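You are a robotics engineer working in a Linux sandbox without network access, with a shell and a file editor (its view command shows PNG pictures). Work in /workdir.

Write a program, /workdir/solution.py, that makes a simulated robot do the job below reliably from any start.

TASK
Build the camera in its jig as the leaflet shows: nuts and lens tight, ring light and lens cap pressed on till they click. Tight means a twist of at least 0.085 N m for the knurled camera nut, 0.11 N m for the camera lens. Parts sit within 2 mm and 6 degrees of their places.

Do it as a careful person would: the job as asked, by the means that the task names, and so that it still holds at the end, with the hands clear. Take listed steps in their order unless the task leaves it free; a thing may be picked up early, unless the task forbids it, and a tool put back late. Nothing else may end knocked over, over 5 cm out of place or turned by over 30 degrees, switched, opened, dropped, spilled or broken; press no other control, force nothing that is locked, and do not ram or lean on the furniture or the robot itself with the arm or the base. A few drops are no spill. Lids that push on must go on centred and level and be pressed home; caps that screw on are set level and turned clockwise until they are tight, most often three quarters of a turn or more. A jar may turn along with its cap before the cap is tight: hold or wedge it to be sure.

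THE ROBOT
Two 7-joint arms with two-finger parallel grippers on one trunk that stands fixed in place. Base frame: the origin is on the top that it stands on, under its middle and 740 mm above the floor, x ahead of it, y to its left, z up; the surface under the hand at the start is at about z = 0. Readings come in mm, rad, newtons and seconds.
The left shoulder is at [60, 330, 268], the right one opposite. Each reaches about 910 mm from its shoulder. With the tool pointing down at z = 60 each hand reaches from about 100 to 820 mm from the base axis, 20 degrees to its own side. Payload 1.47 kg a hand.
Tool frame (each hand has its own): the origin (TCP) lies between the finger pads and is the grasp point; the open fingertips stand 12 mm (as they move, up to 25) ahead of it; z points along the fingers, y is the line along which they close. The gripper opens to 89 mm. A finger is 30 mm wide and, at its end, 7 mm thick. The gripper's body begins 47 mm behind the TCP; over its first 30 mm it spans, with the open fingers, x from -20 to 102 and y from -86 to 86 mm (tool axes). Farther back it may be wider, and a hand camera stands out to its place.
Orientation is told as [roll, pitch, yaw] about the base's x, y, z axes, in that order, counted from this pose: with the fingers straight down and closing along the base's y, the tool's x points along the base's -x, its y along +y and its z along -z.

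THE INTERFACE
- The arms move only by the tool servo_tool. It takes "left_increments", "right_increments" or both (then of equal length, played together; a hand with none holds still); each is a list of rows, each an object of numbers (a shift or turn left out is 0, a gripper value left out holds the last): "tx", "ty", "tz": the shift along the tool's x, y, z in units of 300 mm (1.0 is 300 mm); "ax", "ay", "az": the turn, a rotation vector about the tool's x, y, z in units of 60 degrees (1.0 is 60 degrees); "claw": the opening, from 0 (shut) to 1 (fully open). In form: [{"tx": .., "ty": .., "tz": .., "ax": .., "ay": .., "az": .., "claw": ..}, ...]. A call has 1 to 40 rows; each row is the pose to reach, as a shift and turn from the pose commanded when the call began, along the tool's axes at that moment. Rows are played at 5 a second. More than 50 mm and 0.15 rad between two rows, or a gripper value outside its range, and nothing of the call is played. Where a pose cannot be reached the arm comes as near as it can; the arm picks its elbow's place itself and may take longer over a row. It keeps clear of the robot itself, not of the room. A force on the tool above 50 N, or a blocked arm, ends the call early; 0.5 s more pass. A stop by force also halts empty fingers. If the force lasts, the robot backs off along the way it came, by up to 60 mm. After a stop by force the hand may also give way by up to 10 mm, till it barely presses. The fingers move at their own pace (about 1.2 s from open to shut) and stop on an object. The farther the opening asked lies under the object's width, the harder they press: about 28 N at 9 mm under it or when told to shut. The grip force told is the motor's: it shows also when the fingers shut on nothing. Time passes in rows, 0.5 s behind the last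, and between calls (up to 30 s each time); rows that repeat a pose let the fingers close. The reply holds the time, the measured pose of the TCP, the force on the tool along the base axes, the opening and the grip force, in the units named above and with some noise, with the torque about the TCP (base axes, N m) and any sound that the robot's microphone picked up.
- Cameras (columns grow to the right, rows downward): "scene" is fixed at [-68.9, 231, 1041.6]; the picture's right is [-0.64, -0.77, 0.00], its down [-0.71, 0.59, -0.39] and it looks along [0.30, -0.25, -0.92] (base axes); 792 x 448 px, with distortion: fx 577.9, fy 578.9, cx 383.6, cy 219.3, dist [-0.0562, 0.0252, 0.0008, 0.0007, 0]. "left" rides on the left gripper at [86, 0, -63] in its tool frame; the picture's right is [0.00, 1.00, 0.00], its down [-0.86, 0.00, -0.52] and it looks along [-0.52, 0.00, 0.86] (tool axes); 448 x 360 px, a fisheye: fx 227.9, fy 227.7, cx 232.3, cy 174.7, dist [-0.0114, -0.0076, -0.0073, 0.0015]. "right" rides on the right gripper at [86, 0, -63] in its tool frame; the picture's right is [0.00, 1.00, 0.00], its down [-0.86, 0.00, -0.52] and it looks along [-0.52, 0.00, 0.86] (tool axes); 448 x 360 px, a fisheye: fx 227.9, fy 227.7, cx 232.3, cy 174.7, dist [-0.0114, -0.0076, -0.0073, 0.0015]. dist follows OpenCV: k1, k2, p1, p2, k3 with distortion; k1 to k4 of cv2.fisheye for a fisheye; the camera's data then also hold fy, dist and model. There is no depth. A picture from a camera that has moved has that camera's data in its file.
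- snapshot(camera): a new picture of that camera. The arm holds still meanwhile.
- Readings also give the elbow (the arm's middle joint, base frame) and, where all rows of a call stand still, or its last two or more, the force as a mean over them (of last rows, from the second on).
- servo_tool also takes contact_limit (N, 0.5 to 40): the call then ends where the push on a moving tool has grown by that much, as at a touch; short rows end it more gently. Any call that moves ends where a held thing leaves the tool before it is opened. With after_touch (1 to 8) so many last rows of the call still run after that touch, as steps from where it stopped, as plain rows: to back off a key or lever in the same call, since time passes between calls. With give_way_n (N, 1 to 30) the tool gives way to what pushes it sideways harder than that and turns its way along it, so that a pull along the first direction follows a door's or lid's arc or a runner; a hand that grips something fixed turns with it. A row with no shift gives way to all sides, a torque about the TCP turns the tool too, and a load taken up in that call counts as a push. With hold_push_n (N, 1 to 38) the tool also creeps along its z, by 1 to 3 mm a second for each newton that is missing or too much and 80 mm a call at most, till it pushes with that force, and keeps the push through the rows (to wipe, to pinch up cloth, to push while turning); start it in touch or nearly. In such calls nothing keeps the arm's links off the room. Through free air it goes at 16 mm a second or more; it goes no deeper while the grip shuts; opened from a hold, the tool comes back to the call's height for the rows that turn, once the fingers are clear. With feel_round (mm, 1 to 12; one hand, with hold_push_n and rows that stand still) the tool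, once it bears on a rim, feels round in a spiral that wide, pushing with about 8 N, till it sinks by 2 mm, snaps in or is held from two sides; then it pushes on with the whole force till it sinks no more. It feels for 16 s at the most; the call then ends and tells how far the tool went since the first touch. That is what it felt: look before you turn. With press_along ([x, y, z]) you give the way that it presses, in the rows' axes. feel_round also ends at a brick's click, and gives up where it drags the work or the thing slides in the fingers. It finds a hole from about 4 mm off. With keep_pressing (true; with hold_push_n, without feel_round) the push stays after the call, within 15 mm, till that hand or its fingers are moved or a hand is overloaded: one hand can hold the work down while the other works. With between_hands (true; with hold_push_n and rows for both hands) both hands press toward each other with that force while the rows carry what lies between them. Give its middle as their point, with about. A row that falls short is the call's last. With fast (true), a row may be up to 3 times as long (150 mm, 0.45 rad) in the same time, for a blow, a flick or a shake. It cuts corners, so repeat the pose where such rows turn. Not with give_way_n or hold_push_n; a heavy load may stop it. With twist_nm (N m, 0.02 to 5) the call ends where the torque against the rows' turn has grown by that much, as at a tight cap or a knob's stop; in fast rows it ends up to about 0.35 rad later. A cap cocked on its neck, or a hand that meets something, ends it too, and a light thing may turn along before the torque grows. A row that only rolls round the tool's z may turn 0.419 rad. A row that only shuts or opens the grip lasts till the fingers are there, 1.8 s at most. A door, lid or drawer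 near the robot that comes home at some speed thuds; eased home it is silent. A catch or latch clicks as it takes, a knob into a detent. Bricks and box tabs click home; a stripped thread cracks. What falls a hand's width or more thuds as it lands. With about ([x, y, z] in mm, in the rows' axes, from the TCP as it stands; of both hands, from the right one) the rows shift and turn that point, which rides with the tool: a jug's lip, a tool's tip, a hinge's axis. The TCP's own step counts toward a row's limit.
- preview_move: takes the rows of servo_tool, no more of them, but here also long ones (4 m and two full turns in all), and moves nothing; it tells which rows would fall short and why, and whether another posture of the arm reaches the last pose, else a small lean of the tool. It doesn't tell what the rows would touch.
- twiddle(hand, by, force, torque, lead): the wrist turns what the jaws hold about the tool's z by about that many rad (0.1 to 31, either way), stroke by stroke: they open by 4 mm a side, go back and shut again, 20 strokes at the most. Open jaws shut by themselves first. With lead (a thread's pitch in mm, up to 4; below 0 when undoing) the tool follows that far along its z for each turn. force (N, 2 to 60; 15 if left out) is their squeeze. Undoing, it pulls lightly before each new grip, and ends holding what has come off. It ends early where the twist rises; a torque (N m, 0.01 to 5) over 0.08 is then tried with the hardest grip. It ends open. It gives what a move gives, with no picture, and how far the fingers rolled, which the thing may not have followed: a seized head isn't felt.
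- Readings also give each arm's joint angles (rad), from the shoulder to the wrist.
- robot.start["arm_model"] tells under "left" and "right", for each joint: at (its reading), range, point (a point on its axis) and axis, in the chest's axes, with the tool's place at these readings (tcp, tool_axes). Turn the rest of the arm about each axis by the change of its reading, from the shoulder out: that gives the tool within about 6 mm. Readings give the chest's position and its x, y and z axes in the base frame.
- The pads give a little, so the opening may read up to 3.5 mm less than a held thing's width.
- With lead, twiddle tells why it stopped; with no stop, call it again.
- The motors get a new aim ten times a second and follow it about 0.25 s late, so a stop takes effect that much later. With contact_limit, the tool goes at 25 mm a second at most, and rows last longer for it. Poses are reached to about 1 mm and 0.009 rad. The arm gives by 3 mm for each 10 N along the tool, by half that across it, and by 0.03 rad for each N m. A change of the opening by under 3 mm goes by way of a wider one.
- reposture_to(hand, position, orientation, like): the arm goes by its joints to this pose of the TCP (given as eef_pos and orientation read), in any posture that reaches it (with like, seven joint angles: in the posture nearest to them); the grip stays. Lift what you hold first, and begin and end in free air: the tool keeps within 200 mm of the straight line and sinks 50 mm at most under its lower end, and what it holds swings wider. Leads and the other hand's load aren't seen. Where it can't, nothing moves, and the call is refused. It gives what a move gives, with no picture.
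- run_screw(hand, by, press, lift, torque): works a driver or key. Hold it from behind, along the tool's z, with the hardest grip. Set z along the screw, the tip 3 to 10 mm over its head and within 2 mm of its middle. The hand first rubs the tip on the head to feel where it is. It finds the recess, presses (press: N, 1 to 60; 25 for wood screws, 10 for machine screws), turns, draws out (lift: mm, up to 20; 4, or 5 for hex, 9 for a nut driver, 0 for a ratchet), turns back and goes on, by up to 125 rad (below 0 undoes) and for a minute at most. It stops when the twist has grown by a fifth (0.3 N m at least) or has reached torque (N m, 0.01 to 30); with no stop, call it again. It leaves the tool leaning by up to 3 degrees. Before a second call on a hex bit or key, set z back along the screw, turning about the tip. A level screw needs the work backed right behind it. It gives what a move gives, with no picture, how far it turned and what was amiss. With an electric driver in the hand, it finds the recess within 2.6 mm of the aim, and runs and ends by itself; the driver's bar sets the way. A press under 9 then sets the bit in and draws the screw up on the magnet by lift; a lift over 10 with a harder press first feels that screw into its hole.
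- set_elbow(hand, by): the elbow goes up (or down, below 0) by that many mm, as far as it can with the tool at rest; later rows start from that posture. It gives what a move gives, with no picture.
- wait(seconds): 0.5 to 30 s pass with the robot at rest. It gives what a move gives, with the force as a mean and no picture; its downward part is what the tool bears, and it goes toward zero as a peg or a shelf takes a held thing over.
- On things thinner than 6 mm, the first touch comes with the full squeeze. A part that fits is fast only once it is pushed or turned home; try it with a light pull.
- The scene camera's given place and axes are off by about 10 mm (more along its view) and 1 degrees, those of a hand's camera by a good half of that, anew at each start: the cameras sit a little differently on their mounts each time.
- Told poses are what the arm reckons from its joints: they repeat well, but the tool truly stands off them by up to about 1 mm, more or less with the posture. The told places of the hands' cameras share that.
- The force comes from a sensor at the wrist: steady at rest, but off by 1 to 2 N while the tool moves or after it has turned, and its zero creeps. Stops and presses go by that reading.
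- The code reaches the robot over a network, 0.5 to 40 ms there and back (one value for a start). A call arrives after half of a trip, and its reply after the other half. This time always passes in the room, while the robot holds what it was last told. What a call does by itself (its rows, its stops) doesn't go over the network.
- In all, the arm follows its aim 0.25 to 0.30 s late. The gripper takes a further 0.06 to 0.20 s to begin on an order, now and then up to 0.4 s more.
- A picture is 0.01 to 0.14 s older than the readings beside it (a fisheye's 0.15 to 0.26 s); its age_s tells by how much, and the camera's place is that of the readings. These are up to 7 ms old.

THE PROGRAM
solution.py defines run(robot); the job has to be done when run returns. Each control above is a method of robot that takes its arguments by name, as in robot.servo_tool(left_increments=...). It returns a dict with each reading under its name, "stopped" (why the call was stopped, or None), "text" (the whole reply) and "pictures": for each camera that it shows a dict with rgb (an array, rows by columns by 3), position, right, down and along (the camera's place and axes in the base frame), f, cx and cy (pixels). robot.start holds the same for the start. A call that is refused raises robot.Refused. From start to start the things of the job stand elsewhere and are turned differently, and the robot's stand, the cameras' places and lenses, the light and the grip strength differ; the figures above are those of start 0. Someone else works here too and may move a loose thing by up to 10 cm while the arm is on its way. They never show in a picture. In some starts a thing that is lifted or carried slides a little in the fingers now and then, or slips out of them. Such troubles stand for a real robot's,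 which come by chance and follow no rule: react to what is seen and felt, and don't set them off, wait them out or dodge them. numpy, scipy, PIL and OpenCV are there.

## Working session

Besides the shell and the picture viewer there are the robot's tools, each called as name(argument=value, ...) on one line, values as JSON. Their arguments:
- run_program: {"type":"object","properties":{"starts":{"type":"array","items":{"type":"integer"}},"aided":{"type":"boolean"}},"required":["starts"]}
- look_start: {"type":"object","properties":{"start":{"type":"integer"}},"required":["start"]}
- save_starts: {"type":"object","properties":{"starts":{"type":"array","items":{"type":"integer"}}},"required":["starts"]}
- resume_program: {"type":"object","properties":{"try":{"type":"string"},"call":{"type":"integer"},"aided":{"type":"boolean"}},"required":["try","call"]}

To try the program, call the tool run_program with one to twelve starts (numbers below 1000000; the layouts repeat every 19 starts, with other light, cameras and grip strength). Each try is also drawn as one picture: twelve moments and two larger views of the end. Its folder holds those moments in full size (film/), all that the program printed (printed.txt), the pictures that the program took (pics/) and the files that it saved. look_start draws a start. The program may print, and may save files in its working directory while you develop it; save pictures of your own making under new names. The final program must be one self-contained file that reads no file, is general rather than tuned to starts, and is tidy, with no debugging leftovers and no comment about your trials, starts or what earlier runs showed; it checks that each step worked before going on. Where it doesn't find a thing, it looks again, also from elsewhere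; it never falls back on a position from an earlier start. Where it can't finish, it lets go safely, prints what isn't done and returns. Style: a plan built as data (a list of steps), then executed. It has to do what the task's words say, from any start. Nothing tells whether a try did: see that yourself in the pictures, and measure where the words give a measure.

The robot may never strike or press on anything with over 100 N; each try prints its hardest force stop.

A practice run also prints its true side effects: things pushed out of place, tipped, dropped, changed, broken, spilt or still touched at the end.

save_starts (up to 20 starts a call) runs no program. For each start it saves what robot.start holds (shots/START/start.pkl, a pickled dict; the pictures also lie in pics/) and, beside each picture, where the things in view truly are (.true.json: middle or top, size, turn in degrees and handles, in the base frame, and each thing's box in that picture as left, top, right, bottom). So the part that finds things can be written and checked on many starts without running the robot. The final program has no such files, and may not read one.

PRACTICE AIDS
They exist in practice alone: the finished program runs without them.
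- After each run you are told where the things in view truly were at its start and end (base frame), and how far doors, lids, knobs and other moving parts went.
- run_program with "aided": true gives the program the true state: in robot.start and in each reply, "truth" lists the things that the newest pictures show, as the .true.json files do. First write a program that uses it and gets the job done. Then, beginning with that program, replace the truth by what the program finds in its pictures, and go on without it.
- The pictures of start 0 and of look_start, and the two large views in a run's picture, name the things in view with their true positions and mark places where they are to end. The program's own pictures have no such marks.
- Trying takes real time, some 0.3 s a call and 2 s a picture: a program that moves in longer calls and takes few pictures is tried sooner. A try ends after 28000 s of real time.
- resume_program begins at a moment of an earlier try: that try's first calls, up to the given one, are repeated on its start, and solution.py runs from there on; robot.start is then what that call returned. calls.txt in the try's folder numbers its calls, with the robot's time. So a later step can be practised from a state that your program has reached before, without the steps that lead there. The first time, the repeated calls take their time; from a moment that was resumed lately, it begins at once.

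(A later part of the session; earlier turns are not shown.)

View /workdir/pics/a.png

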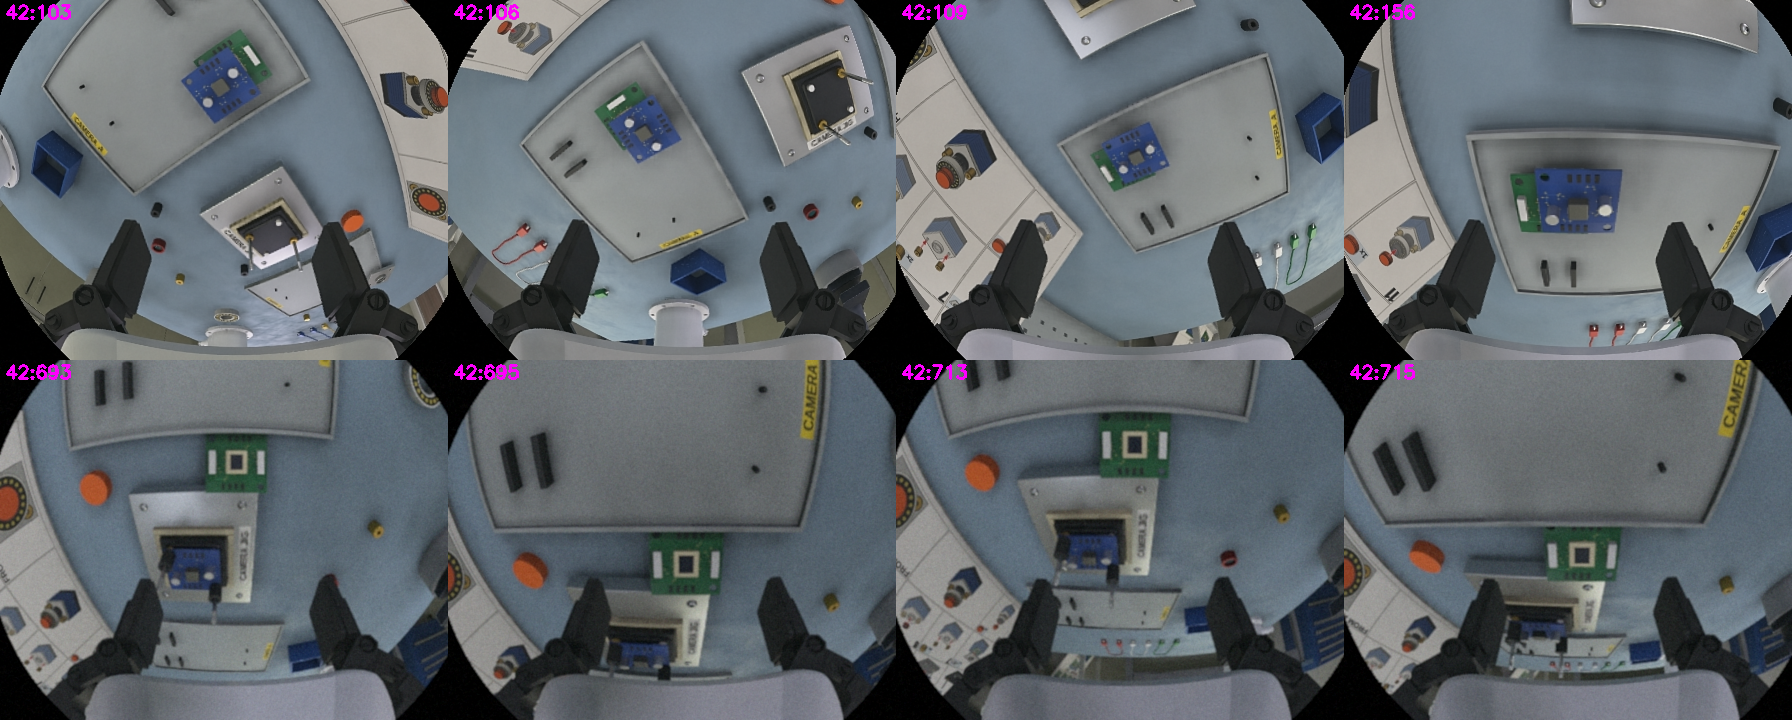

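```bash
cd /workdir/dev; wc -l src/*; cat src/10_head.py src/20_shapes.py
```

```text
   81 src/10_head.py
  262 src/20_shapes.py
  218 src/30_vision.py
  152 src/35_find.py
  176 src/36_bench.py
  217 src/40_hand.py
   48 src/50_calib.py
  105 src/60_grasp.py
  407 src/70_build.py
 1666 total
"""Builds the camera in its jig, part by part, in the order of the leaflet (see PLAN).

Lengths are in mm, angles in rad; a pose is a 4 x 4 matrix in the base frame.
"""
import itertools
import math
import re
from collections import namedtuple
from contextlib import suppress
from dataclasses import dataclass, replace
from functools import cached_property, lru_cache, partial

import cv2
import numpy as np
from numpy.linalg import inv, norm
from scipy.spatial.transform import Rotation


class Setback(Exception):
    """A try did not work out; the step may be tried again."""


# ---------------------------------------------------------------- geometry

X, Y, Z = np.eye(3)
DOWN = np.diag([-1.0, 1.0, -1.0, 1.0])


def frame(position=(0, 0, 0), turn=(0, 0, 0)):
    pose = np.eye(4)
    pose[:3, :3] = Rotation.from_rotvec(turn).as_matrix()
    pose[:3, 3] = position
    return pose


def shift(x=0.0, y=0.0, z=0.0):
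    return frame((x, y, z))


def spin(angle, axis=Z):
    return frame(turn=angle * axis)


def upright(position, yaw):
    """The tool's pose with the fingers straight down."""
    return frame(position) @ spin(yaw) @ DOWN


def apply(pose, points):
    return np.asarray(points, float) @ pose[:3, :3].T + pose[:3, 3]


def turn_of(pose):
    return Rotation.from_matrix(pose[:3, :3]).as_rotvec()


def heading(pose):
    """The turn of a pose about the vertical, its lean left aside."""
    return math.atan2(pose[1, 0] - pose[0, 1], pose[0, 0] + pose[1, 1])


def lean(pose):
    return math.acos(np.clip(pose[2, 2], -1, 1))


def wrap(angle, period=2 * math.pi):
    return (angle + period / 2) % period - period / 2


def between(start, end, step, turn_step):
    """Evenly spaced poses on the straight way from start to end."""
    move, turn = end[:3, 3] - start[:3, 3], turn_of(end @ inv(start))
    count = max(1, math.ceil(max(norm(move) / step, norm(turn) / turn_step)))
    poses = []
    for share in np.arange(1, count + 1) / count:
        pose = frame(turn=share * turn) @ start
        pose[:3, 3] = start[:3, 3] + share * move
        poses.append(pose)
    return poses


# ---------------------------------------------------------------- shapes

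# An upright box, rod or opening. 'tone' is the way its colour differs from what lies round it (None:
# any way); 'edges' names those that pictures show well: its outline along the 'top' rim, the 'foot'
# and the 'sides', and the 'crease' of the top rim that faces the camera. From below, top and foot swap.
Solid = namedtuple('Solid', 'shape x y half bottom top tone edges')

OUTLINE, RIM = 'top foot sides', 'top crease'
BRIGHT, DARK, PAPER = (1, 1, 1), (-1, -1, -1), (1, 0.8, 0.5)
BRASS, ORANGE, RED = (0.7, 0.2, -1), (1, -0.4, -1), (0.6, -1, -1)
GREEN, BLUE = (-1, 0.2, -0.6), (-1, -0.6, 0.8)
BARE, TRAY_GREY = (1.03, 1.0, 0.98), (1.13, 1.05, 0.99)  # colours against that of the table
MIDDLE, STUDS, POSTS = (0, 0), ((19, -19), (-19, 19)), ((19, 19), (-19, -19))
STUD_TOP = 78.0
OPEN = 88.9  # the gap between the open fingers
PLAY = 8.0   # how much wider than a part they are set to go round it
PAD = 15.6   # half the width of a finger pad


def box(half_x, half_y, bottom, top, tone=None, edges='', at=MIDDLE):
    return Solid('box', *at, (half_x, half_y), bottom, top, tone, edges)


def rod(radius, bottom, top, tone=None, edges='', at=MIDDLE):
    return Solid('rod', *at, (radius, radius), bottom, top, tone, edges)


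def hole(radius, top, tone=DARK, at=MIDDLE):
    return rod(radius, top, top, tone, 'top', at)


def through_hole(radius, top, tone=DARK, at=MIDDLE):
    return [hole(radius, height, tone, at) for height in (0, top)]


def moved(solids, x, y, z):
    return [s._replace(x=s.x + x, y=s.y + y, bottom=s.bottom + z, top=s.top + z) for s in solids]


def skin(solids, pitch):
    """Points all over the faces of solids, at most pitch apart."""
    points = []
    for solid in (solid for solid in solids if solid.top > solid.bottom):
        spans = [(-half, half) for half in solid.half] + [(solid.bottom, solid.top)]
        axes = [np.linspace(low, high, 2 + int((high - low) / pitch)) for low, high in spans]
        for across in range(3):
            faces = [axis[[0, -1]] if k == across else axis for k, axis in enumerate(axes)]
            grid = np.stack(np.meshgrid(*faces), -1).reshape(-1, 3)
            if solid.shape == 'rod':
                grid[:, :2] /= np.maximum(norm(grid[:, :2], axis=1) / solid.half[0], 1)[:, None]
            points.append(grid + [solid.x, solid.y, 0])
    return np.vstack(points)


def fingertip(gap):
    """How far the fingertips stand ahead of the TCP: they swing on links 55 mm long."""
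    return math.sqrt(55 ** 2 - (gap / 2 - 9) ** 2) - 30


def fingers(gap):
    """The fingers in the tool frame."""
    tip, inner = fingertip(gap), gap / 2
    return [box(half_x, half_y, tip - 40, tip - short, at=(0, side * (inner + out)))
            for half_x, half_y, short, out in ((PAD, 3.4, 0, 3.4), (11, 3, 6, 9.5)) for side in (1, -1)]


def palm(gap):
    """The finger links, the gripper's body and the wrist in the tool frame."""
    tip, inner = fingertip(gap), gap / 2
    solids = [box(21, 50, -62, -47), box(38, 52, -150, -62), rod(43, -290, -150)]
    for side in (1, -1):
        solids += [box(15, 13, tip - 75, tip - 38, at=(0, side * (inner + 14))),
                   box(8, 12, tip - 85, tip - 50, at=(0, side * min(inner + 38, 74)))]
    return solids


HAND_CAMERA = [box(17, 16, -88, -47, at=(86, 0)), box(22, 8, -120, -75, at=(58, 0))]


@dataclass(eq=False)
class Grip:
    """Two opposite faces of a part for the pads to bear on; the fingers close along y."""
    width: float
    low: float           # the heights between which the faces lie
    high: float
    bite: float          # the height that the fingertips best reach down to
    square: bool = False
    floor: float = None  # the height that the fingertips have to stay above
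    ends: bool = False   # the faces are the ends of a round part that is thought of as lying along y

    @property
    def turns(self):
        """The poses in the part's frame that the grip can have."""
        ways = 2 if self.ends else 4 if self.square else 24
        base = shift(z=self.width / 2) @ spin(math.pi / 2, X) if self.ends else np.eye(4)
        return [base @ spin(2 * math.pi * way / ways) for way in range(ways)]

    @cached_property
    def face(self):
        half = self.high if self.ends else self.square * self.width / 2
        across, up = np.arange(-half, half + 0.1), np.linspace(self.low, self.high, 25)
        points = np.stack(np.meshgrid(across, 0, up), -1).reshape(-1, 3)
        return points[norm(points, axis=1) <= half] if self.ends else points


def by_the_ends(length, radius):
    return Grip(length, -radius, radius, 2 - radius, ends=True)


@dataclass(eq=False)
class Part:
    """A kind of thing; its frame lies in the middle of its underside."""
    name: str
    solids: list
    sides: int = 0            # how many times a turn it looks the same; 0 if it is round
    rings: list = ()          # how it looks from above: inner radius, outer radius, colour against the table's
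    grips: list = ()          # the usual one first
    reversible: bool = False  # either end may be up

    @property
    def height(self):
        return max(solid.top for solid in self.solids)

    @property
    def radius(self):
        return max(self.solids[0].half)

    @property
    def size(self):
        return max(self.radius, self.height / 2)

    @property
    def flat(self):
        """Whether it is too flat to be laid on its side."""
        return self.radius > 1.5 * self.height

    @property
    def flip(self):
        """The turn that stands it on its head and leaves its main body where it is."""
        return shift(z=self.solids[0].top) @ spin(math.pi, (X - Y) / math.sqrt(2))

    def laid(self, turned):
        """Its pose, turned like this one, with its middle over the origin and its lowest point level with it."""
        x, y, _ = apply(turned, self.height / 2 * Z)
        return shift(-x, -y, -apply(turned, self.outline)[:, 2].min()) @ turned

    def likened(self, pose, other):
        """Of the poses in which it looks as it does in this one, that which is turned most nearly like the other."""
        if self.reversible and lean(inv(other) @ pose) > math.pi / 2:
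            pose = pose @ self.flip
        turn = heading(inv(pose) @ other)
        return pose @ spin(turn - wrap(turn, 2 * math.pi / self.sides) if self.sides else turn)

    @cached_property
    def points(self):
        return skin(self.solids, 0.7).astype(np.float32)

    @cached_property
    def outline(self):
        return skin(self.solids, 4.0)


@dataclass(eq=False)
class Thing:
    part: Part
    pose: np.ndarray
    grip: Grip = None   # how it is held; then it is posed in the tool frame
    sure: bool = True   # False if it has fallen from this pose

    @property
    def middle(self):
        return apply(self.pose, self.part.height / 2 * Z)


def board(tone):
    return [box(24, 24, 0, 1.6, tone, OUTLINE)] + [rim for at in STUDS for rim in through_hole(2.5, 1.6, None, at)]


ARM_FOOT = Part('arm', [rod(66, 0, 12), rod(50, 0, 300)])
MAST = Part('mast', [rod(48, 0, 45), box(35, 22, 45, 100, at=(25, 0)), rod(16, 0, 500)])
BACK = ([box(29.2, 29.2, 16, 27.4, DARK, 'top'), box(25.7, 25.7, 27, 31)]
        + [rod(3, 31, 35, BRIGHT, RIM, at) for at in POSTS]
        + [rod(4.5, 31, 35, BRASS, RIM, at) for at in STUDS]
        + [rod(1.9, 35, STUD_TOP, None, 'sides', at) for at in STUDS])
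NEST = [box(54.2, 67.3, 0, 15.5, None, RIM), box(35.2, 35.2, 16, 22.5, BRASS, 'top')]
JIG = Part('jig', NEST + BACK, 2, [(0, 22, (0.46, 0.42, 0.40)), (42, 52, (1.34, 1.2, 1.11))])
TRAY_PINS = [(-66, 43), (-66, -12), (-73.5, 7), (-73.5, 51)]
TRAY_LABEL = [(-103, y) for y in range(-24, 25, 8)]
TRAY = Part(
    'tray', [box(115, 92, 0, 5), box(115, 92, 9, 9, None, 'top'), box(5.5, 29, 5, 5, BRASS, 'top', (-103, 0))]
    + [box(1.5, 92, 5, 9, at=(x, 0)) for x in (113.5, -113.5)]
    + [box(115, 1.5, 5, 9, at=(0, y)) for y in (90.5, -90.5)]
    + [rod(2, 5, 11, at=at) for at in TRAY_PINS], 1)
RIB = Part('tray rib', [box(3, 17, 5, 15)])
RIB_PLACES = [shift(x, y) for x in (51, 75.5) for y in (43, -43)]  # a tray has some of them
LEAFLET = Part('leaflet', [box(148.5, 210, -4, 0, PAPER, OUTLINE, (148.5, 0))], 1)
LEAFLET_LEAN = shift(z=5) @ spin(-math.radians(60), Y)

POWER_BOARD = Part(
    'power board', board(BLUE) + [box(6, 6, 1.6, 7)]
    + [rod(4, 1.6, 11.3, PAPER, RIM, at) for at in ((15, 4), (-15, -4))], 2,
    [(0, 21, (0.56, 0.60, 0.80))], [Grip(48, 0, 1.6, -2.2, square=True)])
SENSOR_BOARD = Part(
    'sensor board', board(GREEN) + [box(8, 9, 1.6, 4.4, PAPER, RIM)]
    + [box(2.5, 9, 1.6, 6.1, BRIGHT, 'top', (x, 0)) for x in (18.3, -18.3)], 2,
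    [(10, 24, (0.72, 0.86, 0.66))], POWER_BOARD.grips)
SPACER = Part(
    'spacer', [rod(5.9, 0, 16, DARK, OUTLINE), *through_hole(3, 16)], 0,
    [(0, 4.5, (0.40, 0.38, 0.37))], [Grip(12, 0, 16, 7), by_the_ends(16, 5.9)], reversible=True)
SHELL = Part(
    'shell', [box(29, 29, 0, 34, BLUE, OUTLINE)] + [box(26, 26, z, z, DARK, 'top') for z in (0, 34)], 4,
    [(0, 18, (0.53, 0.53, 0.55)), (24, 33, (0.39, 0.45, 0.58))], [Grip(58, 0, 34, 15, square=True)], reversible=True)
PLATE = Part(
    'front plate', [box(29, 29, 0, 5.8, None, RIM), rod(12.7, 5.8, 12.8), hole(10.9, 12.8, None), hole(7.5, 0)]
    + [rim for at in STUDS for rim in through_hole(2.5, 5.8, DARK, at)], 2,
    [(0, 5, (0.6, 0.55, 0.52)), (15, 26, (1.5, 1.35, 1.25))],
    [Grip(25.4, 6, 13, 7.2, floor=7), Grip(58, 0, 5.8, 1.2, square=True)])
NUT = Part(
    'nut', [rod(7, 0, 14.8, BRASS, OUTLINE), *through_hole(2.2, 14.8)], 0,
    [(0, 5.5, (1.3, 0.98, 0.48))], [Grip(14, 0, 15, 5.5), by_the_ends(14.8, 7)], reversible=True)
FILTER = Part(
    'infrared filter', [rod(9.9, 0, 12, RED, OUTLINE + ' crease'), *through_hole(7.4, 12, (-1, 0, 0))], 0,
    [(6, 10, (0.85, 0.55, 0.52))], [Grip(20, 0, 12, 6), by_the_ends(12, 9.9)], reversible=True)
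LENS = Part(
    'lens', [rod(16.5, 0, 25, DARK, OUTLINE), rod(12.6, 25, 49.5, DARK, 'top sides'),
             rod(12.6, 38.4, 40.1, BRIGHT, 'foot crease')], 0,
    [(0, 13, (0.35, 0.33, 0.31))], [Grip(33, 0, 25, 16), by_the_ends(49.5, 12.6)])
RING = Part(
    'ring light', [rod(27, 0, 12.3, BRIGHT, RIM), hole(24.8, 12.3), hole(16, 12.3, BRIGHT), *through_hole(13.1, 12.3)],
    0, [(0, 11, (0.61, 0.58, 0.55)), (17, 24, (1.02, 0.86, 0.59))], [Grip(54, 0, 12, 3)])
CAP = Part(
    'lens cap', [rod(15.8, 0, 11.8, ORANGE, OUTLINE + ' crease'), hole(13.5, 0)], 0,
    [(0, 12, (1.72, 0.79, 0.44))], [Grip(32, 0, 12, 3), by_the_ends(11.8, 15.8)])


# ---------------------------------------------------------------- the plan

# A step brings a part down at a place on the camera back, from the height at which its underside
# first meets the build ('entry') to the one at which it sits ('seat'); 'finish' makes it fast.
Step = namedtuple('Step', 'part at entry seat finish', defaults=(None,))
# A thread: the travel that it takes up, its pitch, the twist that counts as tight (N m), and the
# height on the part that the fingertips reach down to while they turn it.
Thread = namedtuple('Thread', 'travel pitch tight bite')
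# A press fit: the gap between the fingertips that press it on till it clicks.
Click = namedtuple('Click', 'gap')

PLAN = [
    Step(POWER_BOARD, MIDDLE, STUD_TOP, 35.0),
    Step(SPACER, STUDS[0], STUD_TOP, 36.6),
    Step(SPACER, STUDS[1], STUD_TOP, 36.6),
    Step(SENSOR_BOARD, MIDDLE, STUD_TOP, 52.6),
    Step(SHELL, MIDDLE, STUD_TOP, 28.0),
    Step(PLATE, MIDDLE, STUD_TOP, 62.0),
    Step(NUT, STUDS[0], STUD_TOP, 68.0, Thread(4.5, 0.7, 0.085, 10.0)),
    Step(NUT, STUDS[1], STUD_TOP, 68.0, Thread(4.5, 0.7, 0.085, 10.0)),
    Step(FILTER, MIDDLE, 75.0, 71.0),
    Step(LENS, MIDDLE, 83.0, 68.0, Thread(2.3, 0.8, 0.11, 18.5)),
    Step(RING, MIDDLE, 118.0, 94.0, Click(36.0)),
    Step(CAP, MIDDLE, 118.0, 110.0, Click(10.0)),
]
```

```bash
cd /workdir/dev; cat src/60_grasp.py
```

```text
# ---------------------------------------------------------------- choosing a grasp

PITCHES = np.radians(np.arange(-170, 181, 10))  # turns of the tool about the line along which the fingers close
ASIDES = (0, -5, 5, -9, 9, -12, 12)             # how far the pads may be set off a part's middle
DEPTHS = (0, -2.5, 2.5, -5, 5, -8, 8, -12)      # how much deeper than at best they may reach
# The least and the most that a part leans when it is put down; a flat one topples upright from its edge.
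UPRIGHT, TOPPLING, LYING, UPSIDE_DOWN = (0, 0.05), (0.05, 1.25), (1.52, 1.62), (3.09, 3.2)
# A part's way from its 'source' pose to its 'goal' pose; 'grasp' is the tool's pose in the part's frame.
Move = namedtuple('Move', 'cost hand source grip grasp goal')


@lru_cache(None)
def grasps(part, grip, pitch):
    """Tool poses in the grip's frame, pitched so far, each with its cost; the firmest first."""
    middle, length, found = (grip.low + grip.high) / 2, grip.high - grip.low, []
    outline = apply(inv(grip.turns[0]), part.outline)
    for aside, deeper in itertools.product(ASIDES + (-17, 17, -22, 22, -27, 27) * grip.square, DEPTHS):
        tips = shift(z=middle) @ spin(pitch, Y) @ shift(aside, 0, grip.bite - middle - deeper)
        if grip.floor:
            tips[2, 3] = max(tips[2, 3], grip.floor + PAD * abs(math.sin(pitch)))
        across, _, up = apply(inv(tips), grip.face).T
        touched = grip.face[(np.abs(across) < PAD - 1.6) & (up > 0.5 + 0.5 * (length > 8)) & (up < 30)]
        contact = norm(np.ptp(touched, axis=0)) if len(touched) else 0
        tool = tips @ shift(z=fingertip(grip.width)) @ DOWN
        if contact > (9 if grip.square else 3.2) and apply(inv(tool), outline)[:, 2].min() > -42:
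            found.append(((abs(aside) + abs(deeper)) / 12 + 2 / contact + 4 / up.max(), tool))
    return sorted(found, key=lambda entry: entry[0]) if not grip.floor or abs(pitch) < 1.3 else []


def approaches(hands, thing, relief, pitches):
    """The directions from which a hand can come at the thing, the least awkward first, each with its grasps."""
    part, grounded = thing.part, relief.grounded(thing)
    sources = [grounded, grounded @ part.flip] if part.reversible else [grounded]
    found = []
    for source, grip in itertools.product(sources, part.grips):
        if lean(source) < 2 or not part.reversible:
            for turn, pitch in itertools.product(grip.turns, pitches):
                roll = 0.6 if grip.square or grip.ends or lean(source) < 1 else 0.15
                if abs((source @ turn)[2, 1]) < roll and grasps(part, grip, pitch):
                    choices = [(cost + (grip is not part.grips[0]), turn @ grasp) for cost, grasp in grasps(part, grip, pitch)]
                    found += [(hand.strain(source @ choices[0][1]), hand, source, grip, choices) for hand in hands]
    return sorted((entry for entry in found if entry[0] < math.inf), key=lambda entry: entry[0])


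def ranked(hand, grasp, goals):
    """The goals (cost, pose) that the hand can take a part to, with its strain added; the cheapest first."""
    strained = [(cost + hand.strain(goal @ grasp), goal) for cost, goal in goals]
    return sorted((entry for entry in strained if entry[0] < math.inf), key=lambda entry: entry[0])


def moves(hands, thing, relief, pitches, goals):
    """Ways to take the thing to one of the goals for its grasp that leave room for the hand, the easiest first."""
    found = []
    for strain, hand, source, grip, choices in approaches(hands, thing, relief, pitches):
        ends = ranked(hand, choices[0][1], goals(choices[0][1]))
        for cost, grasp in choices if ends else ():
            cost += strain + relief.crowding(source @ grasp, grip)
            best = Move(math.inf, hand, source, grip, grasp, None)
            for extra, goal in ends:
                if cost + extra < best.cost:
                    total = cost + extra + relief.crowding(goal @ grasp, grip)
                    best = best._replace(cost=total, goal=goal) if total < best.cost else best
            if best.goal is not None:
                found.append(best)
                break
        if len(found) >= 60:
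            break
    return sorted(found, key=lambda move: move.cost)


def seats(step, jig, thing):
    """The poses, each with its cost, in which a part can be let go on the build. It keeps facing as it does."""
    part, height = step.part, step.seat + (step.finish.travel if isinstance(step.finish, Thread) else 0)
    if part.sides:
        facing = heading(inv(jig) @ thing.pose)
        return [(0.0, jig @ shift(*step.at, height) @ spin(facing - wrap(facing, 2 * math.pi / part.sides)))]
    heights = [(0.0, height)] + [(1.0, step.entry - 11)] * (lean(thing.pose) > 1 and step.entry - 11 > height)
    return [(cost, jig @ shift(*step.at, z) @ spin(k * math.pi / 12)) for cost, z in heights for k in range(24)]


def resting_places(hands, thing, relief):
    """Some spots of free ground that are easy to reach, each with its cost."""
    def cost(spot):
        return min(hand.strain(hand.over(spot, OPEN)) for hand in hands) + norm(spot - thing.middle) / 500

    spots = []
    for spot in sorted(relief.free_spots(1.2 * thing.part.radius + 30), key=cost):
        if len(spots) < 3 and all(norm(spot - other) > 60 for other in [thing.middle, *spots]):
            spots.append(spot)
    return [(cost(spot), spot) for spot in spots]


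def rests(places, part, leans, grasp):
    """The poses, each with its cost, in which a part that is held so can be put down at these places."""
    turned = [spin(pitch, Y) @ DOWN @ inv(grasp) for pitch in PITCHES[np.abs(PITCHES) < MOST_LEAN]]
    turned = [pose for pose in turned if leans[0] <= lean(pose) <= leans[1]]
    laid = [part.laid(pose) for pose in sorted(turned, key=lambda pose: lean(pose @ grasp @ DOWN))[:2]]
    return [(cost, frame(spot) @ spin(k * math.pi / 6) @ pose) for cost, spot in places for k in range(12) for pose in laid]


def ways_to_rest(part):
    """The leans in which a part may be put down, the best first."""
    return UPRIGHT, TOPPLING if part.flat else LYING, UPSIDE_DOWN
```

```bash
cd /workdir/dev; cat src/70_build.py
```

```text
# ---------------------------------------------------------------- building

# Where each hand looks over the table from: bearing to its own side, and distance from its shoulder.
LOOKOUTS = ((0.9, 280), (0.3, 280), (-0.4, 280), (-1.0, 280), (-1.1, 430), (-0.7, 430), (-0.3, 425), (0.1, 420),
            (0.45, 400))
WINDINGS = (math.pi, math.pi + 0.9, math.pi - 0.9)  # how the wrist is turned for a first, second and third look


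class Builder:
    def __init__(self, robot):
        self.link = Link(robot)
        self.hands = [Hand(self.link, side) for side in ('left', 'right')]
        self.bench = Bench([hand.shoulder for hand in self.hands])
        self.relief = None
        self.waiting = [step.part for step in PLAN]  # the parts that are not built in yet
        self.failed = []                             # the grasps tried in this step: hand, tool pose
        self.turned = 0.0                            # how far this step's part has been screwed on

    def travel(self, hand, pose):
        self.make_way(hand)
        hand.follow(hand.route(hand.aim, pose, self.relief, hand.load))

    def make_way(self, hand):
        for other in self.hands:
            if other is not hand:
                other.park(self.relief)

    def survey(self, winding):
        """Pictures of the whole table, with the hand that took each."""
        views = []
        for hand in self.hands:
            self.make_way(hand)
            hand.park(self.relief)
            hand.set_gap(OPEN)
            for bearing, distance in LOOKOUTS:
                way = hand.arc(hand.aim, hand.from_polar(hand.sign * bearing, distance, 320, winding))
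                with suppress(Setback):
                    hand.follow(way)
                views.append((hand, hand.look()))
        return views

    def chart(self, views):
        for hand, view in views:
            view.remount(hand.mount)
        self.bench.chart([view for _, view in views], self.waiting)
        self.relief = Relief(self.bench)

    def get_bearings(self):
        """Finds the jig, learns from it how the cameras sit, and then finds all else."""
        for winding in WINDINGS:
            views = self.survey(winding)
            jig = find_jig([view for _, view in views], self.bench.robot)
            if jig is not None:
                break
        else:
            raise Setback('the jig was not found')
        self.bench.jig = Thing(JIG, jig)
        self.bench.find_furniture([view for _, view in views])
        self.relief = Relief(self.bench)
        for hand in self.hands[::-1]:
            close_ups = []
            for pose in calibration_poses(hand, jig):
                self.travel(hand, pose)
                close_ups.append(hand.look())
            hand.mount, hand.jig, match = calibrate(close_ups, jig)
            if match < 0.35:
                raise Setback(f'the {hand.side} camera could not be calibrated')
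        self.bench.jig.pose = frame(np.mean([hand.jig[:3, 3] for hand in self.hands], 0) * [1, 1, 0]) @ spin(heading(hand.jig))
        self.chart(views)

    def close_views(self, hand, pose):
        """Two views of what lies under the hand at this pose; the hand stays over it, as low as is safe."""
        hover = shift(z=self.relief.headroom(pose, hand.load, 9)) @ pose
        aside = frame(15 * Z - 50 * hover[:3, 0] * [1, 1, 0]) @ hover
        aside = shift(z=max(0, self.relief.headroom(aside, hand.load, 9))) @ aside
        self.make_way(hand)
        if not hand.reaches(hand.route(hand.aim, aside, self.relief, hand.load)):
            aside = shift(z=60) @ hover
        views = []
        for stop in (aside, hover):
            self.travel(hand, stop)
            views.append(hand.look())
        return views

    def choose(self, thing, step):
        """The way to take the thing, if there is one, and whether it leads to its seat or only to a better place."""
        def to_seat(_):
            return on_build

        relief, on_build = Relief(self.bench, thing), seats(step, self.bench.jig.pose, thing)
        places = resting_places(self.hands, thing, relief)
        to_stand, *to_lay = [partial(rests, places, thing.part, leans) for leans in ways_to_rest(thing.part)]
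        options = [([0.0], to_seat)] + [(PITCHES, goals) for goals in (to_stand, to_seat, *to_lay)]
        found = lru_cache(lambda k: moves(self.hands, thing, relief, *options[k]))
        for margin, k in itertools.product((6, 0), range(len(options))):
            for move in sorted(found(k), key=lambda move: move.cost + self.distrust(move))[:30]:
                if self.feasible(move, thing, relief, margin):
                    return move, options[k][1] is to_seat
        return None, False

    def feasible(self, move, thing, relief, margin):
        """Whether the arm can make the move, even with the thing nearer to its shoulder by the margin."""
        hand, start, end = move.hand, move.source @ move.grasp, move.goal @ move.grasp
        inward = (hand.shoulder - apply(start, -WRIST * Z)) * [1, 1, 0]
        start = frame(margin * inward / norm(inward)) @ start
        self.make_way(hand)
        return hand.reaches(hand.route(hand.aim, start, self.relief, None),
                            hand.route(start, end, relief, Thing(thing.part, inv(move.grasp), move.grip)))

    def distrust(self, move):
        tool = move.source @ move.grasp
        return sum(2.0 for hand, tried in self.failed if hand is move.hand and norm(turn_of(inv(tried) @ tool)) < 0.5)

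    def spot(self, part):
        """The loose part of this kind that has fallen, or else the nearest; if none is known, it is looked for."""
        for winding in (*WINDINGS[1:], None):
            things = [thing for thing in self.bench.loose if thing.part is part]
            if things:
                return min(things, key=lambda thing: (thing.sure, norm(thing.middle - self.bench.jig.middle)))
            if winding:
                self.chart(self.survey(winding))
        raise Setback(f'the {part.name} was not found')

    def look_about(self, thing):
        """Pictures from several sides of the place where the thing was last known to be."""
        hand = min(self.hands, key=lambda hand: hand.strain(hand.over(thing.middle, OPEN)))
        bearing, distance, height = hand.polar(hand.over(thing.middle + 50 * Z, OPEN))[:3]
        self.make_way(hand)
        hand.set_gap(OPEN)
        views = []
        for winding in (math.pi + 1.5, math.pi, math.pi - 1.5):
            pose = hand.from_polar(bearing, np.clip(distance, 260, 520), height, winding) @ shift(-25)
            pose = shift(z=max(0, self.relief.headroom(pose, None, 25))) @ pose
            if hand.reaches(hand.route(hand.aim, pose, self.relief, None)):
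                self.travel(hand, pose)
            views.append(hand.look())
        return views

    def find_again(self, thing, views):
        """Looks for the thing all over these views; gives it as it is found there."""
        self.bench.loose.remove(thing)
        found = self.bench.find(views, Overhead(views, self.bench.robot), thing.part, thing.middle)
        self.relief = Relief(self.bench)
        if not found:
            self.bench.duds.append(thing.middle)
            raise Setback(f'the {thing.part.name} is not where it was last seen')
        return found

    def measure(self, move, thing):
        """Measures the thing from close by; gives it as it is seen, and whether the move still suits it."""
        hand, part = move.hand, thing.part
        self.make_way(hand)
        if hand.gap < OPEN - 3:
            hand.set_gap(OPEN)
        views, others = self.close_views(hand, move.source @ move.grasp), self.bench.screens(thing)
        pose, match = either_way_up(views, part, *refine(views, part, move.source, 5, others), others)
        if match < 0.55:
            thing = self.find_again(thing, views)
        else:
            thing.pose = pose
        thing.pose = part.likened(thing.pose, move.source)
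        self.relief, without = Relief(self.bench), Relief(self.bench, thing)
        change = inv(move.source) @ thing.pose
        return thing, (norm(turn_of(change)) < 0.3 and norm(change[:3, 3]) < 20
                       and without.crowding(without.grounded(thing) @ move.grasp, move.grip) < math.inf
                       and self.feasible(move._replace(source=thing.pose), thing, without, 0))

    def pick_up(self, move, thing):
        hand, part, tool = move.hand, thing.part, thing.pose @ move.grasp
        self.failed.append((hand, tool))
        slant = Z - tool[2, 1] * tool[:3, 1]  # the way up between the pads
        slant /= slant[2]
        hand.set_gap(move.grip.width + PLAY)
        hand.move(frame((hand.aim[2, 3] - tool[2, 3]) * slant) @ tool)
        hand.lower(tool[2, 3], 8, 5, slant)
        if hand.pose[2, 3] > tool[2, 3] + 2.5:
            raise Setback(f'the fingers met something on their way to the {part.name}')
        hand.settle(tool, 0.6)
        hand.set_gap(0)
        load = Thing(part, inv(move.grasp), move.grip)
        load.pose[[0, 2], 3] = (inv(hand.pose) @ thing.pose)[[0, 2], 3]
        if not hand.holds(load):
            raise Setback(f'the fingers did not close on the {part.name}')
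        hand.load = load
        self.bench.loose.remove(thing)
        self.relief = Relief(self.bench)
        hand.rise(15, 4)

    def let_go(self, hand):
        hand.set_gap(hand.load.grip.width + PLAY)
        hand.load = None

    def withdraw(self, hand):
        """Raises the empty hand clear of all things and opens it."""
        self.relief = Relief(self.bench)
        hand.rise(max(5, self.relief.headroom(hand.aim, None, 9)))
        hand.set_gap(OPEN)

    def put_down(self, hand, goal):
        part, tool = hand.load.part, goal @ inv(hand.load.pose)
        self.travel(hand, shift(z=12) @ tool)
        hand.lower(tool[2, 3] - 4, 5, 2)
        self.let_go(hand)
        self.bench.loose.append(Thing(part, goal, sure=lean(goal) < UPRIGHT[1]))
        self.withdraw(hand)

    def fetch(self, step):
        """Takes up the step's part, if need be by way of better places; gives the move that brings it to its seat."""
        thing, seen_well = self.spot(step.part), False
        for _ in range(9):
            for hand in self.hands:
                if hand.wound_up:
                    hand.park(self.relief)
            move, direct = self.choose(thing, step) if thing.sure else (None, False)
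            if move is None and seen_well:
                self.bench.duds.append(thing.middle)
                break
            if move is None:
                thing, seen_well = self.find_again(thing, self.look_about(thing)), True
                continue
            thing, suits = self.measure(move, thing)
            if suits:
                self.pick_up(move, thing)
                if direct:
                    return move
                self.put_down(move.hand, move.goal)
                thing, seen_well = self.bench.loose[-1], False
        raise Setback(f'no way was found to take the {step.part.name}')

    def check_load(self, hand, view):
        """Checks that the load is still held as it was gripped."""
        load = hand.load
        if not hand.holds(load):
            raise Setback(f'the {load.part.name} slipped out of the fingers')
        expected, solids = view.tool @ load.pose, load.part.solids
        pose, match = align([view], solids, expected, [1, 1, 1, 0.03, 0.03, 0.03], (4, 3, 2, 2))
        sight = expected[:3, 3] - view.eye
        if match < 0.35 or norm(np.cross((pose - expected)[:3, 3], sight)) > 1.1 * norm(sight):
            raise Setback(f'the {load.part.name} slid in the fingers')

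    def measure_build(self, hand, views):
        """How the build, which has some play in its nest, stands off its place on the chart, as this arm sees it."""
        solids = [solid._replace(edges='') if solid in NEST else solid for solid in self.bench.jig.part.solids]
        others = [Thing(hand.load.part, view.tool @ hand.load.pose) for view in views] if hand.load else []
        pose, match = align(views, solids, hand.jig, [1, 1, 0.2, 1e-4, 1e-4, 0.02], (4, 3, 2, 2), others)
        return (pose if match > 0.2 else hand.jig) @ inv(self.bench.jig.pose)

    def insert(self, step, move):
        """Brings the held part down to its seat and lets go; gives how the build stands off the chart."""
        hand, depth = move.hand, step.entry - move.goal[2, 3]
        for _ in range(3):
            views = self.close_views(hand, move.goal @ move.grasp)
            self.check_load(hand, views[-1])
            offset = self.measure_build(hand, views)
            tool = offset @ move.goal @ inv(hand.load.pose)
            home = tool[2, 3] + min(3.5, depth / 2)
            hand.settle(shift(z=depth + 2.5) @ tool)
            hand.lower(tool[2, 3] - 2, 6, 2)
            if home < hand.pose[2, 3] < tool[2, 3] + depth - 3:
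                hand.push(10)
            if home < hand.pose[2, 3]:
                hand.push(10, feel_round=3)
                hand.lower(tool[2, 3] - 2, 6, 2)
            if hand.pose[2, 3] <= home:
                self.let_go(hand)
                return offset
        raise Setback(f'the {step.part.name} would not go on')

    def screw(self, hand, step, seat):
        """Turns the part down its thread till it is tight, and proves that by a second try."""
        thread, width = step.finish, step.part.grips[0].width
        needed, stops = 2 * math.pi * thread.travel / thread.pitch, 0

        def hold():
            return hand.over(apply(seat, (thread.bite + thread.travel * max(0, 1 - self.turned / needed)) * Z), width)

        self.travel(hand, shift(z=self.relief.headroom(hold(), None, 6)) @ hold())
        hand.set_gap(width + PLAY)
        hand.lower(hold()[2, 3], 8, 5)
        while stops < 2:
            if self.turned > needed + 60:
                raise Setback(f'the {step.part.name} turns without getting tight')
            hand.follow(hand.arc(hand.aim, hold()))
            hand.settle(hold(), 0.6)
            angle, tight = hand.twiddle(12.0, thread.pitch, thread.tight * (1.45 if self.turned < needed + 12 else 1.2))
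            self.turned, stops = self.turned + angle, (stops * (angle < 0.6) + 1) * tight
        hand.set_gap(width + PLAY)
        self.withdraw(hand)
        if self.turned < needed / 2:
            raise Setback(f'the {step.part.name} seized above its seat')

    def press(self, hand, step, seat, clicks):
        """Presses on the part with the fingertips, harder each time, till it has clicked."""
        tool = hand.over(apply(seat, step.part.height * Z), step.finish.gap)
        self.travel(hand, shift(z=self.relief.headroom(tool, None, 6)) @ tool)
        hand.set_gap(step.finish.gap)
        hand.lower(tool[2, 3] - 2, 6, 3)
        for force in (16, 26, 36):
            hand.push(force)
            if self.link.clicks > clicks:
                break
        hand.play([shift(z=8) @ hand.aim] * 2)
        self.withdraw(hand)
        if self.link.clicks == clicks:
            raise Setback(f'the {step.part.name} did not click')

    def inspect(self, hand, part, pose, others):
        """Checks that the part is seen where it belongs, if need be also from the other side."""
        for _ in range(2):
            seen, match = align([hand.look()], part.solids, pose, [1, 1, 0.5, 0.02, 0.02, 0.02], (4, 3, 2, 2), others)
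            if match > 0.3 and norm((seen - pose)[:3, 3]) < 2:
                return
            bearing, distance, height, winding = hand.polar(hand.aim)[:4]
            self.travel(hand, hand.from_polar(bearing, distance, height + 20, winding + math.copysign(2, math.pi - winding)))
        raise Setback(f'the {part.name} is not seen in its place')

    def free_hands(self):
        """Puts down what is held and raises the hands; gives whether there was a load, which is on the chart again."""
        loads = [hand.load for hand in self.hands]
        for hand, load in zip(self.hands, loads):
            if load and hand.holds(load):
                self.rest_load(hand)
            elif load or hand.gap < OPEN - 3:
                fallen = [Thing(load.part, hand.pose @ load.pose, sure=False)] if load else []
                hand.load = None
                hand.set_gap(min(OPEN, hand.gap + PLAY))
                hand.escape(max(5, self.relief.headroom(hand.aim, None, 9)))
                hand.set_gap(OPEN)
                self.bench.loose += fallen
        return any(loads)

    def rest_load(self, hand):
        """Puts the load on free ground or, if none is in reach, on what lies under it."""
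        load, grasp = hand.load, inv(hand.load.pose)
        hand.escape(max(5, self.relief.headroom(hand.aim, load, 25, 62)))
        places = resting_places([hand], Thing(load.part, hand.pose @ load.pose), self.relief)
        for leans in ways_to_rest(load.part):
            goals = [goal for _, goal in ranked(hand, grasp, rests(places, load.part, leans, grasp))
                     if self.relief.crowding(goal @ grasp, load.grip) < math.inf]
            for goal in goals[:12]:
                if hand.reaches(hand.route(hand.aim, goal @ grasp, self.relief, load)):
                    return self.put_down(hand, goal)
        with suppress(Setback):
            hand.lower(10, 5, 3)
        self.let_go(hand)
        raise Setback(f'no free place for the {load.part.name} was in reach')

    def persist(self, action, remedy, tries):
        """Carries out the action; after a setback it applies the remedy and tries again."""
        for attempt in range(1, tries + 1):
            try:
                if attempt > 1:
                    remedy()
                return action()
            except Setback as setback:
                if attempt == tries:
                    raise
                print(f'Trying again: {setback}.')

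    def start_afresh(self):
        if not self.free_hands():
            self.chart(self.survey(WINDINGS[0]))

    def carry_out(self, step):
        def bring():
            move = self.fetch(step)
            return move, self.insert(step, move)

        def make_fast():
            self.withdraw(hand)
            if isinstance(step.finish, Thread):
                self.screw(hand, step, seat)
            elif isinstance(step.finish, Click) and self.link.clicks == clicks:
                self.press(hand, step, seat, clicks)
            self.inspect(hand, step.part, seat @ facing, [Thing(below, offset @ jig.pose)])

        self.failed, self.bench.duds, self.turned, clicks = [], [], 0.0, self.link.clicks
        move, offset = self.persist(bring, self.start_afresh, 10)
        hand, jig = move.hand, self.bench.jig
        below, seat = jig.part, offset @ jig.pose @ shift(*step.at, step.seat)
        facing = spin(heading(inv(jig.pose) @ move.goal))
        jig.part = replace(below, solids=below.solids + moved(step.part.solids, *step.at, step.seat))
        self.bench.built.append(Thing(step.part, seat))
        self.waiting.remove(step.part)
        self.persist(make_fast, self.clear_away, 3)

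    def clear_away(self):
        """Ends with the hands empty and away from the work."""
        if self.relief:
            self.free_hands()
        for hand in self.hands:
            hand.park(self.relief)


def run(robot):
    builder, done = Builder(robot), 0
    try:
        builder.get_bearings()
        for step in PLAN:
            builder.carry_out(step)
            done += 1
    except Setback as setback:
        print(f'Stopped: {setback}. Not done: {", ".join(step.part.name for step in PLAN[done:])}.')
    else:
        print('The camera is built.')
    with suppress(Setback):
        builder.persist(builder.clear_away, lambda: None, 3)
```

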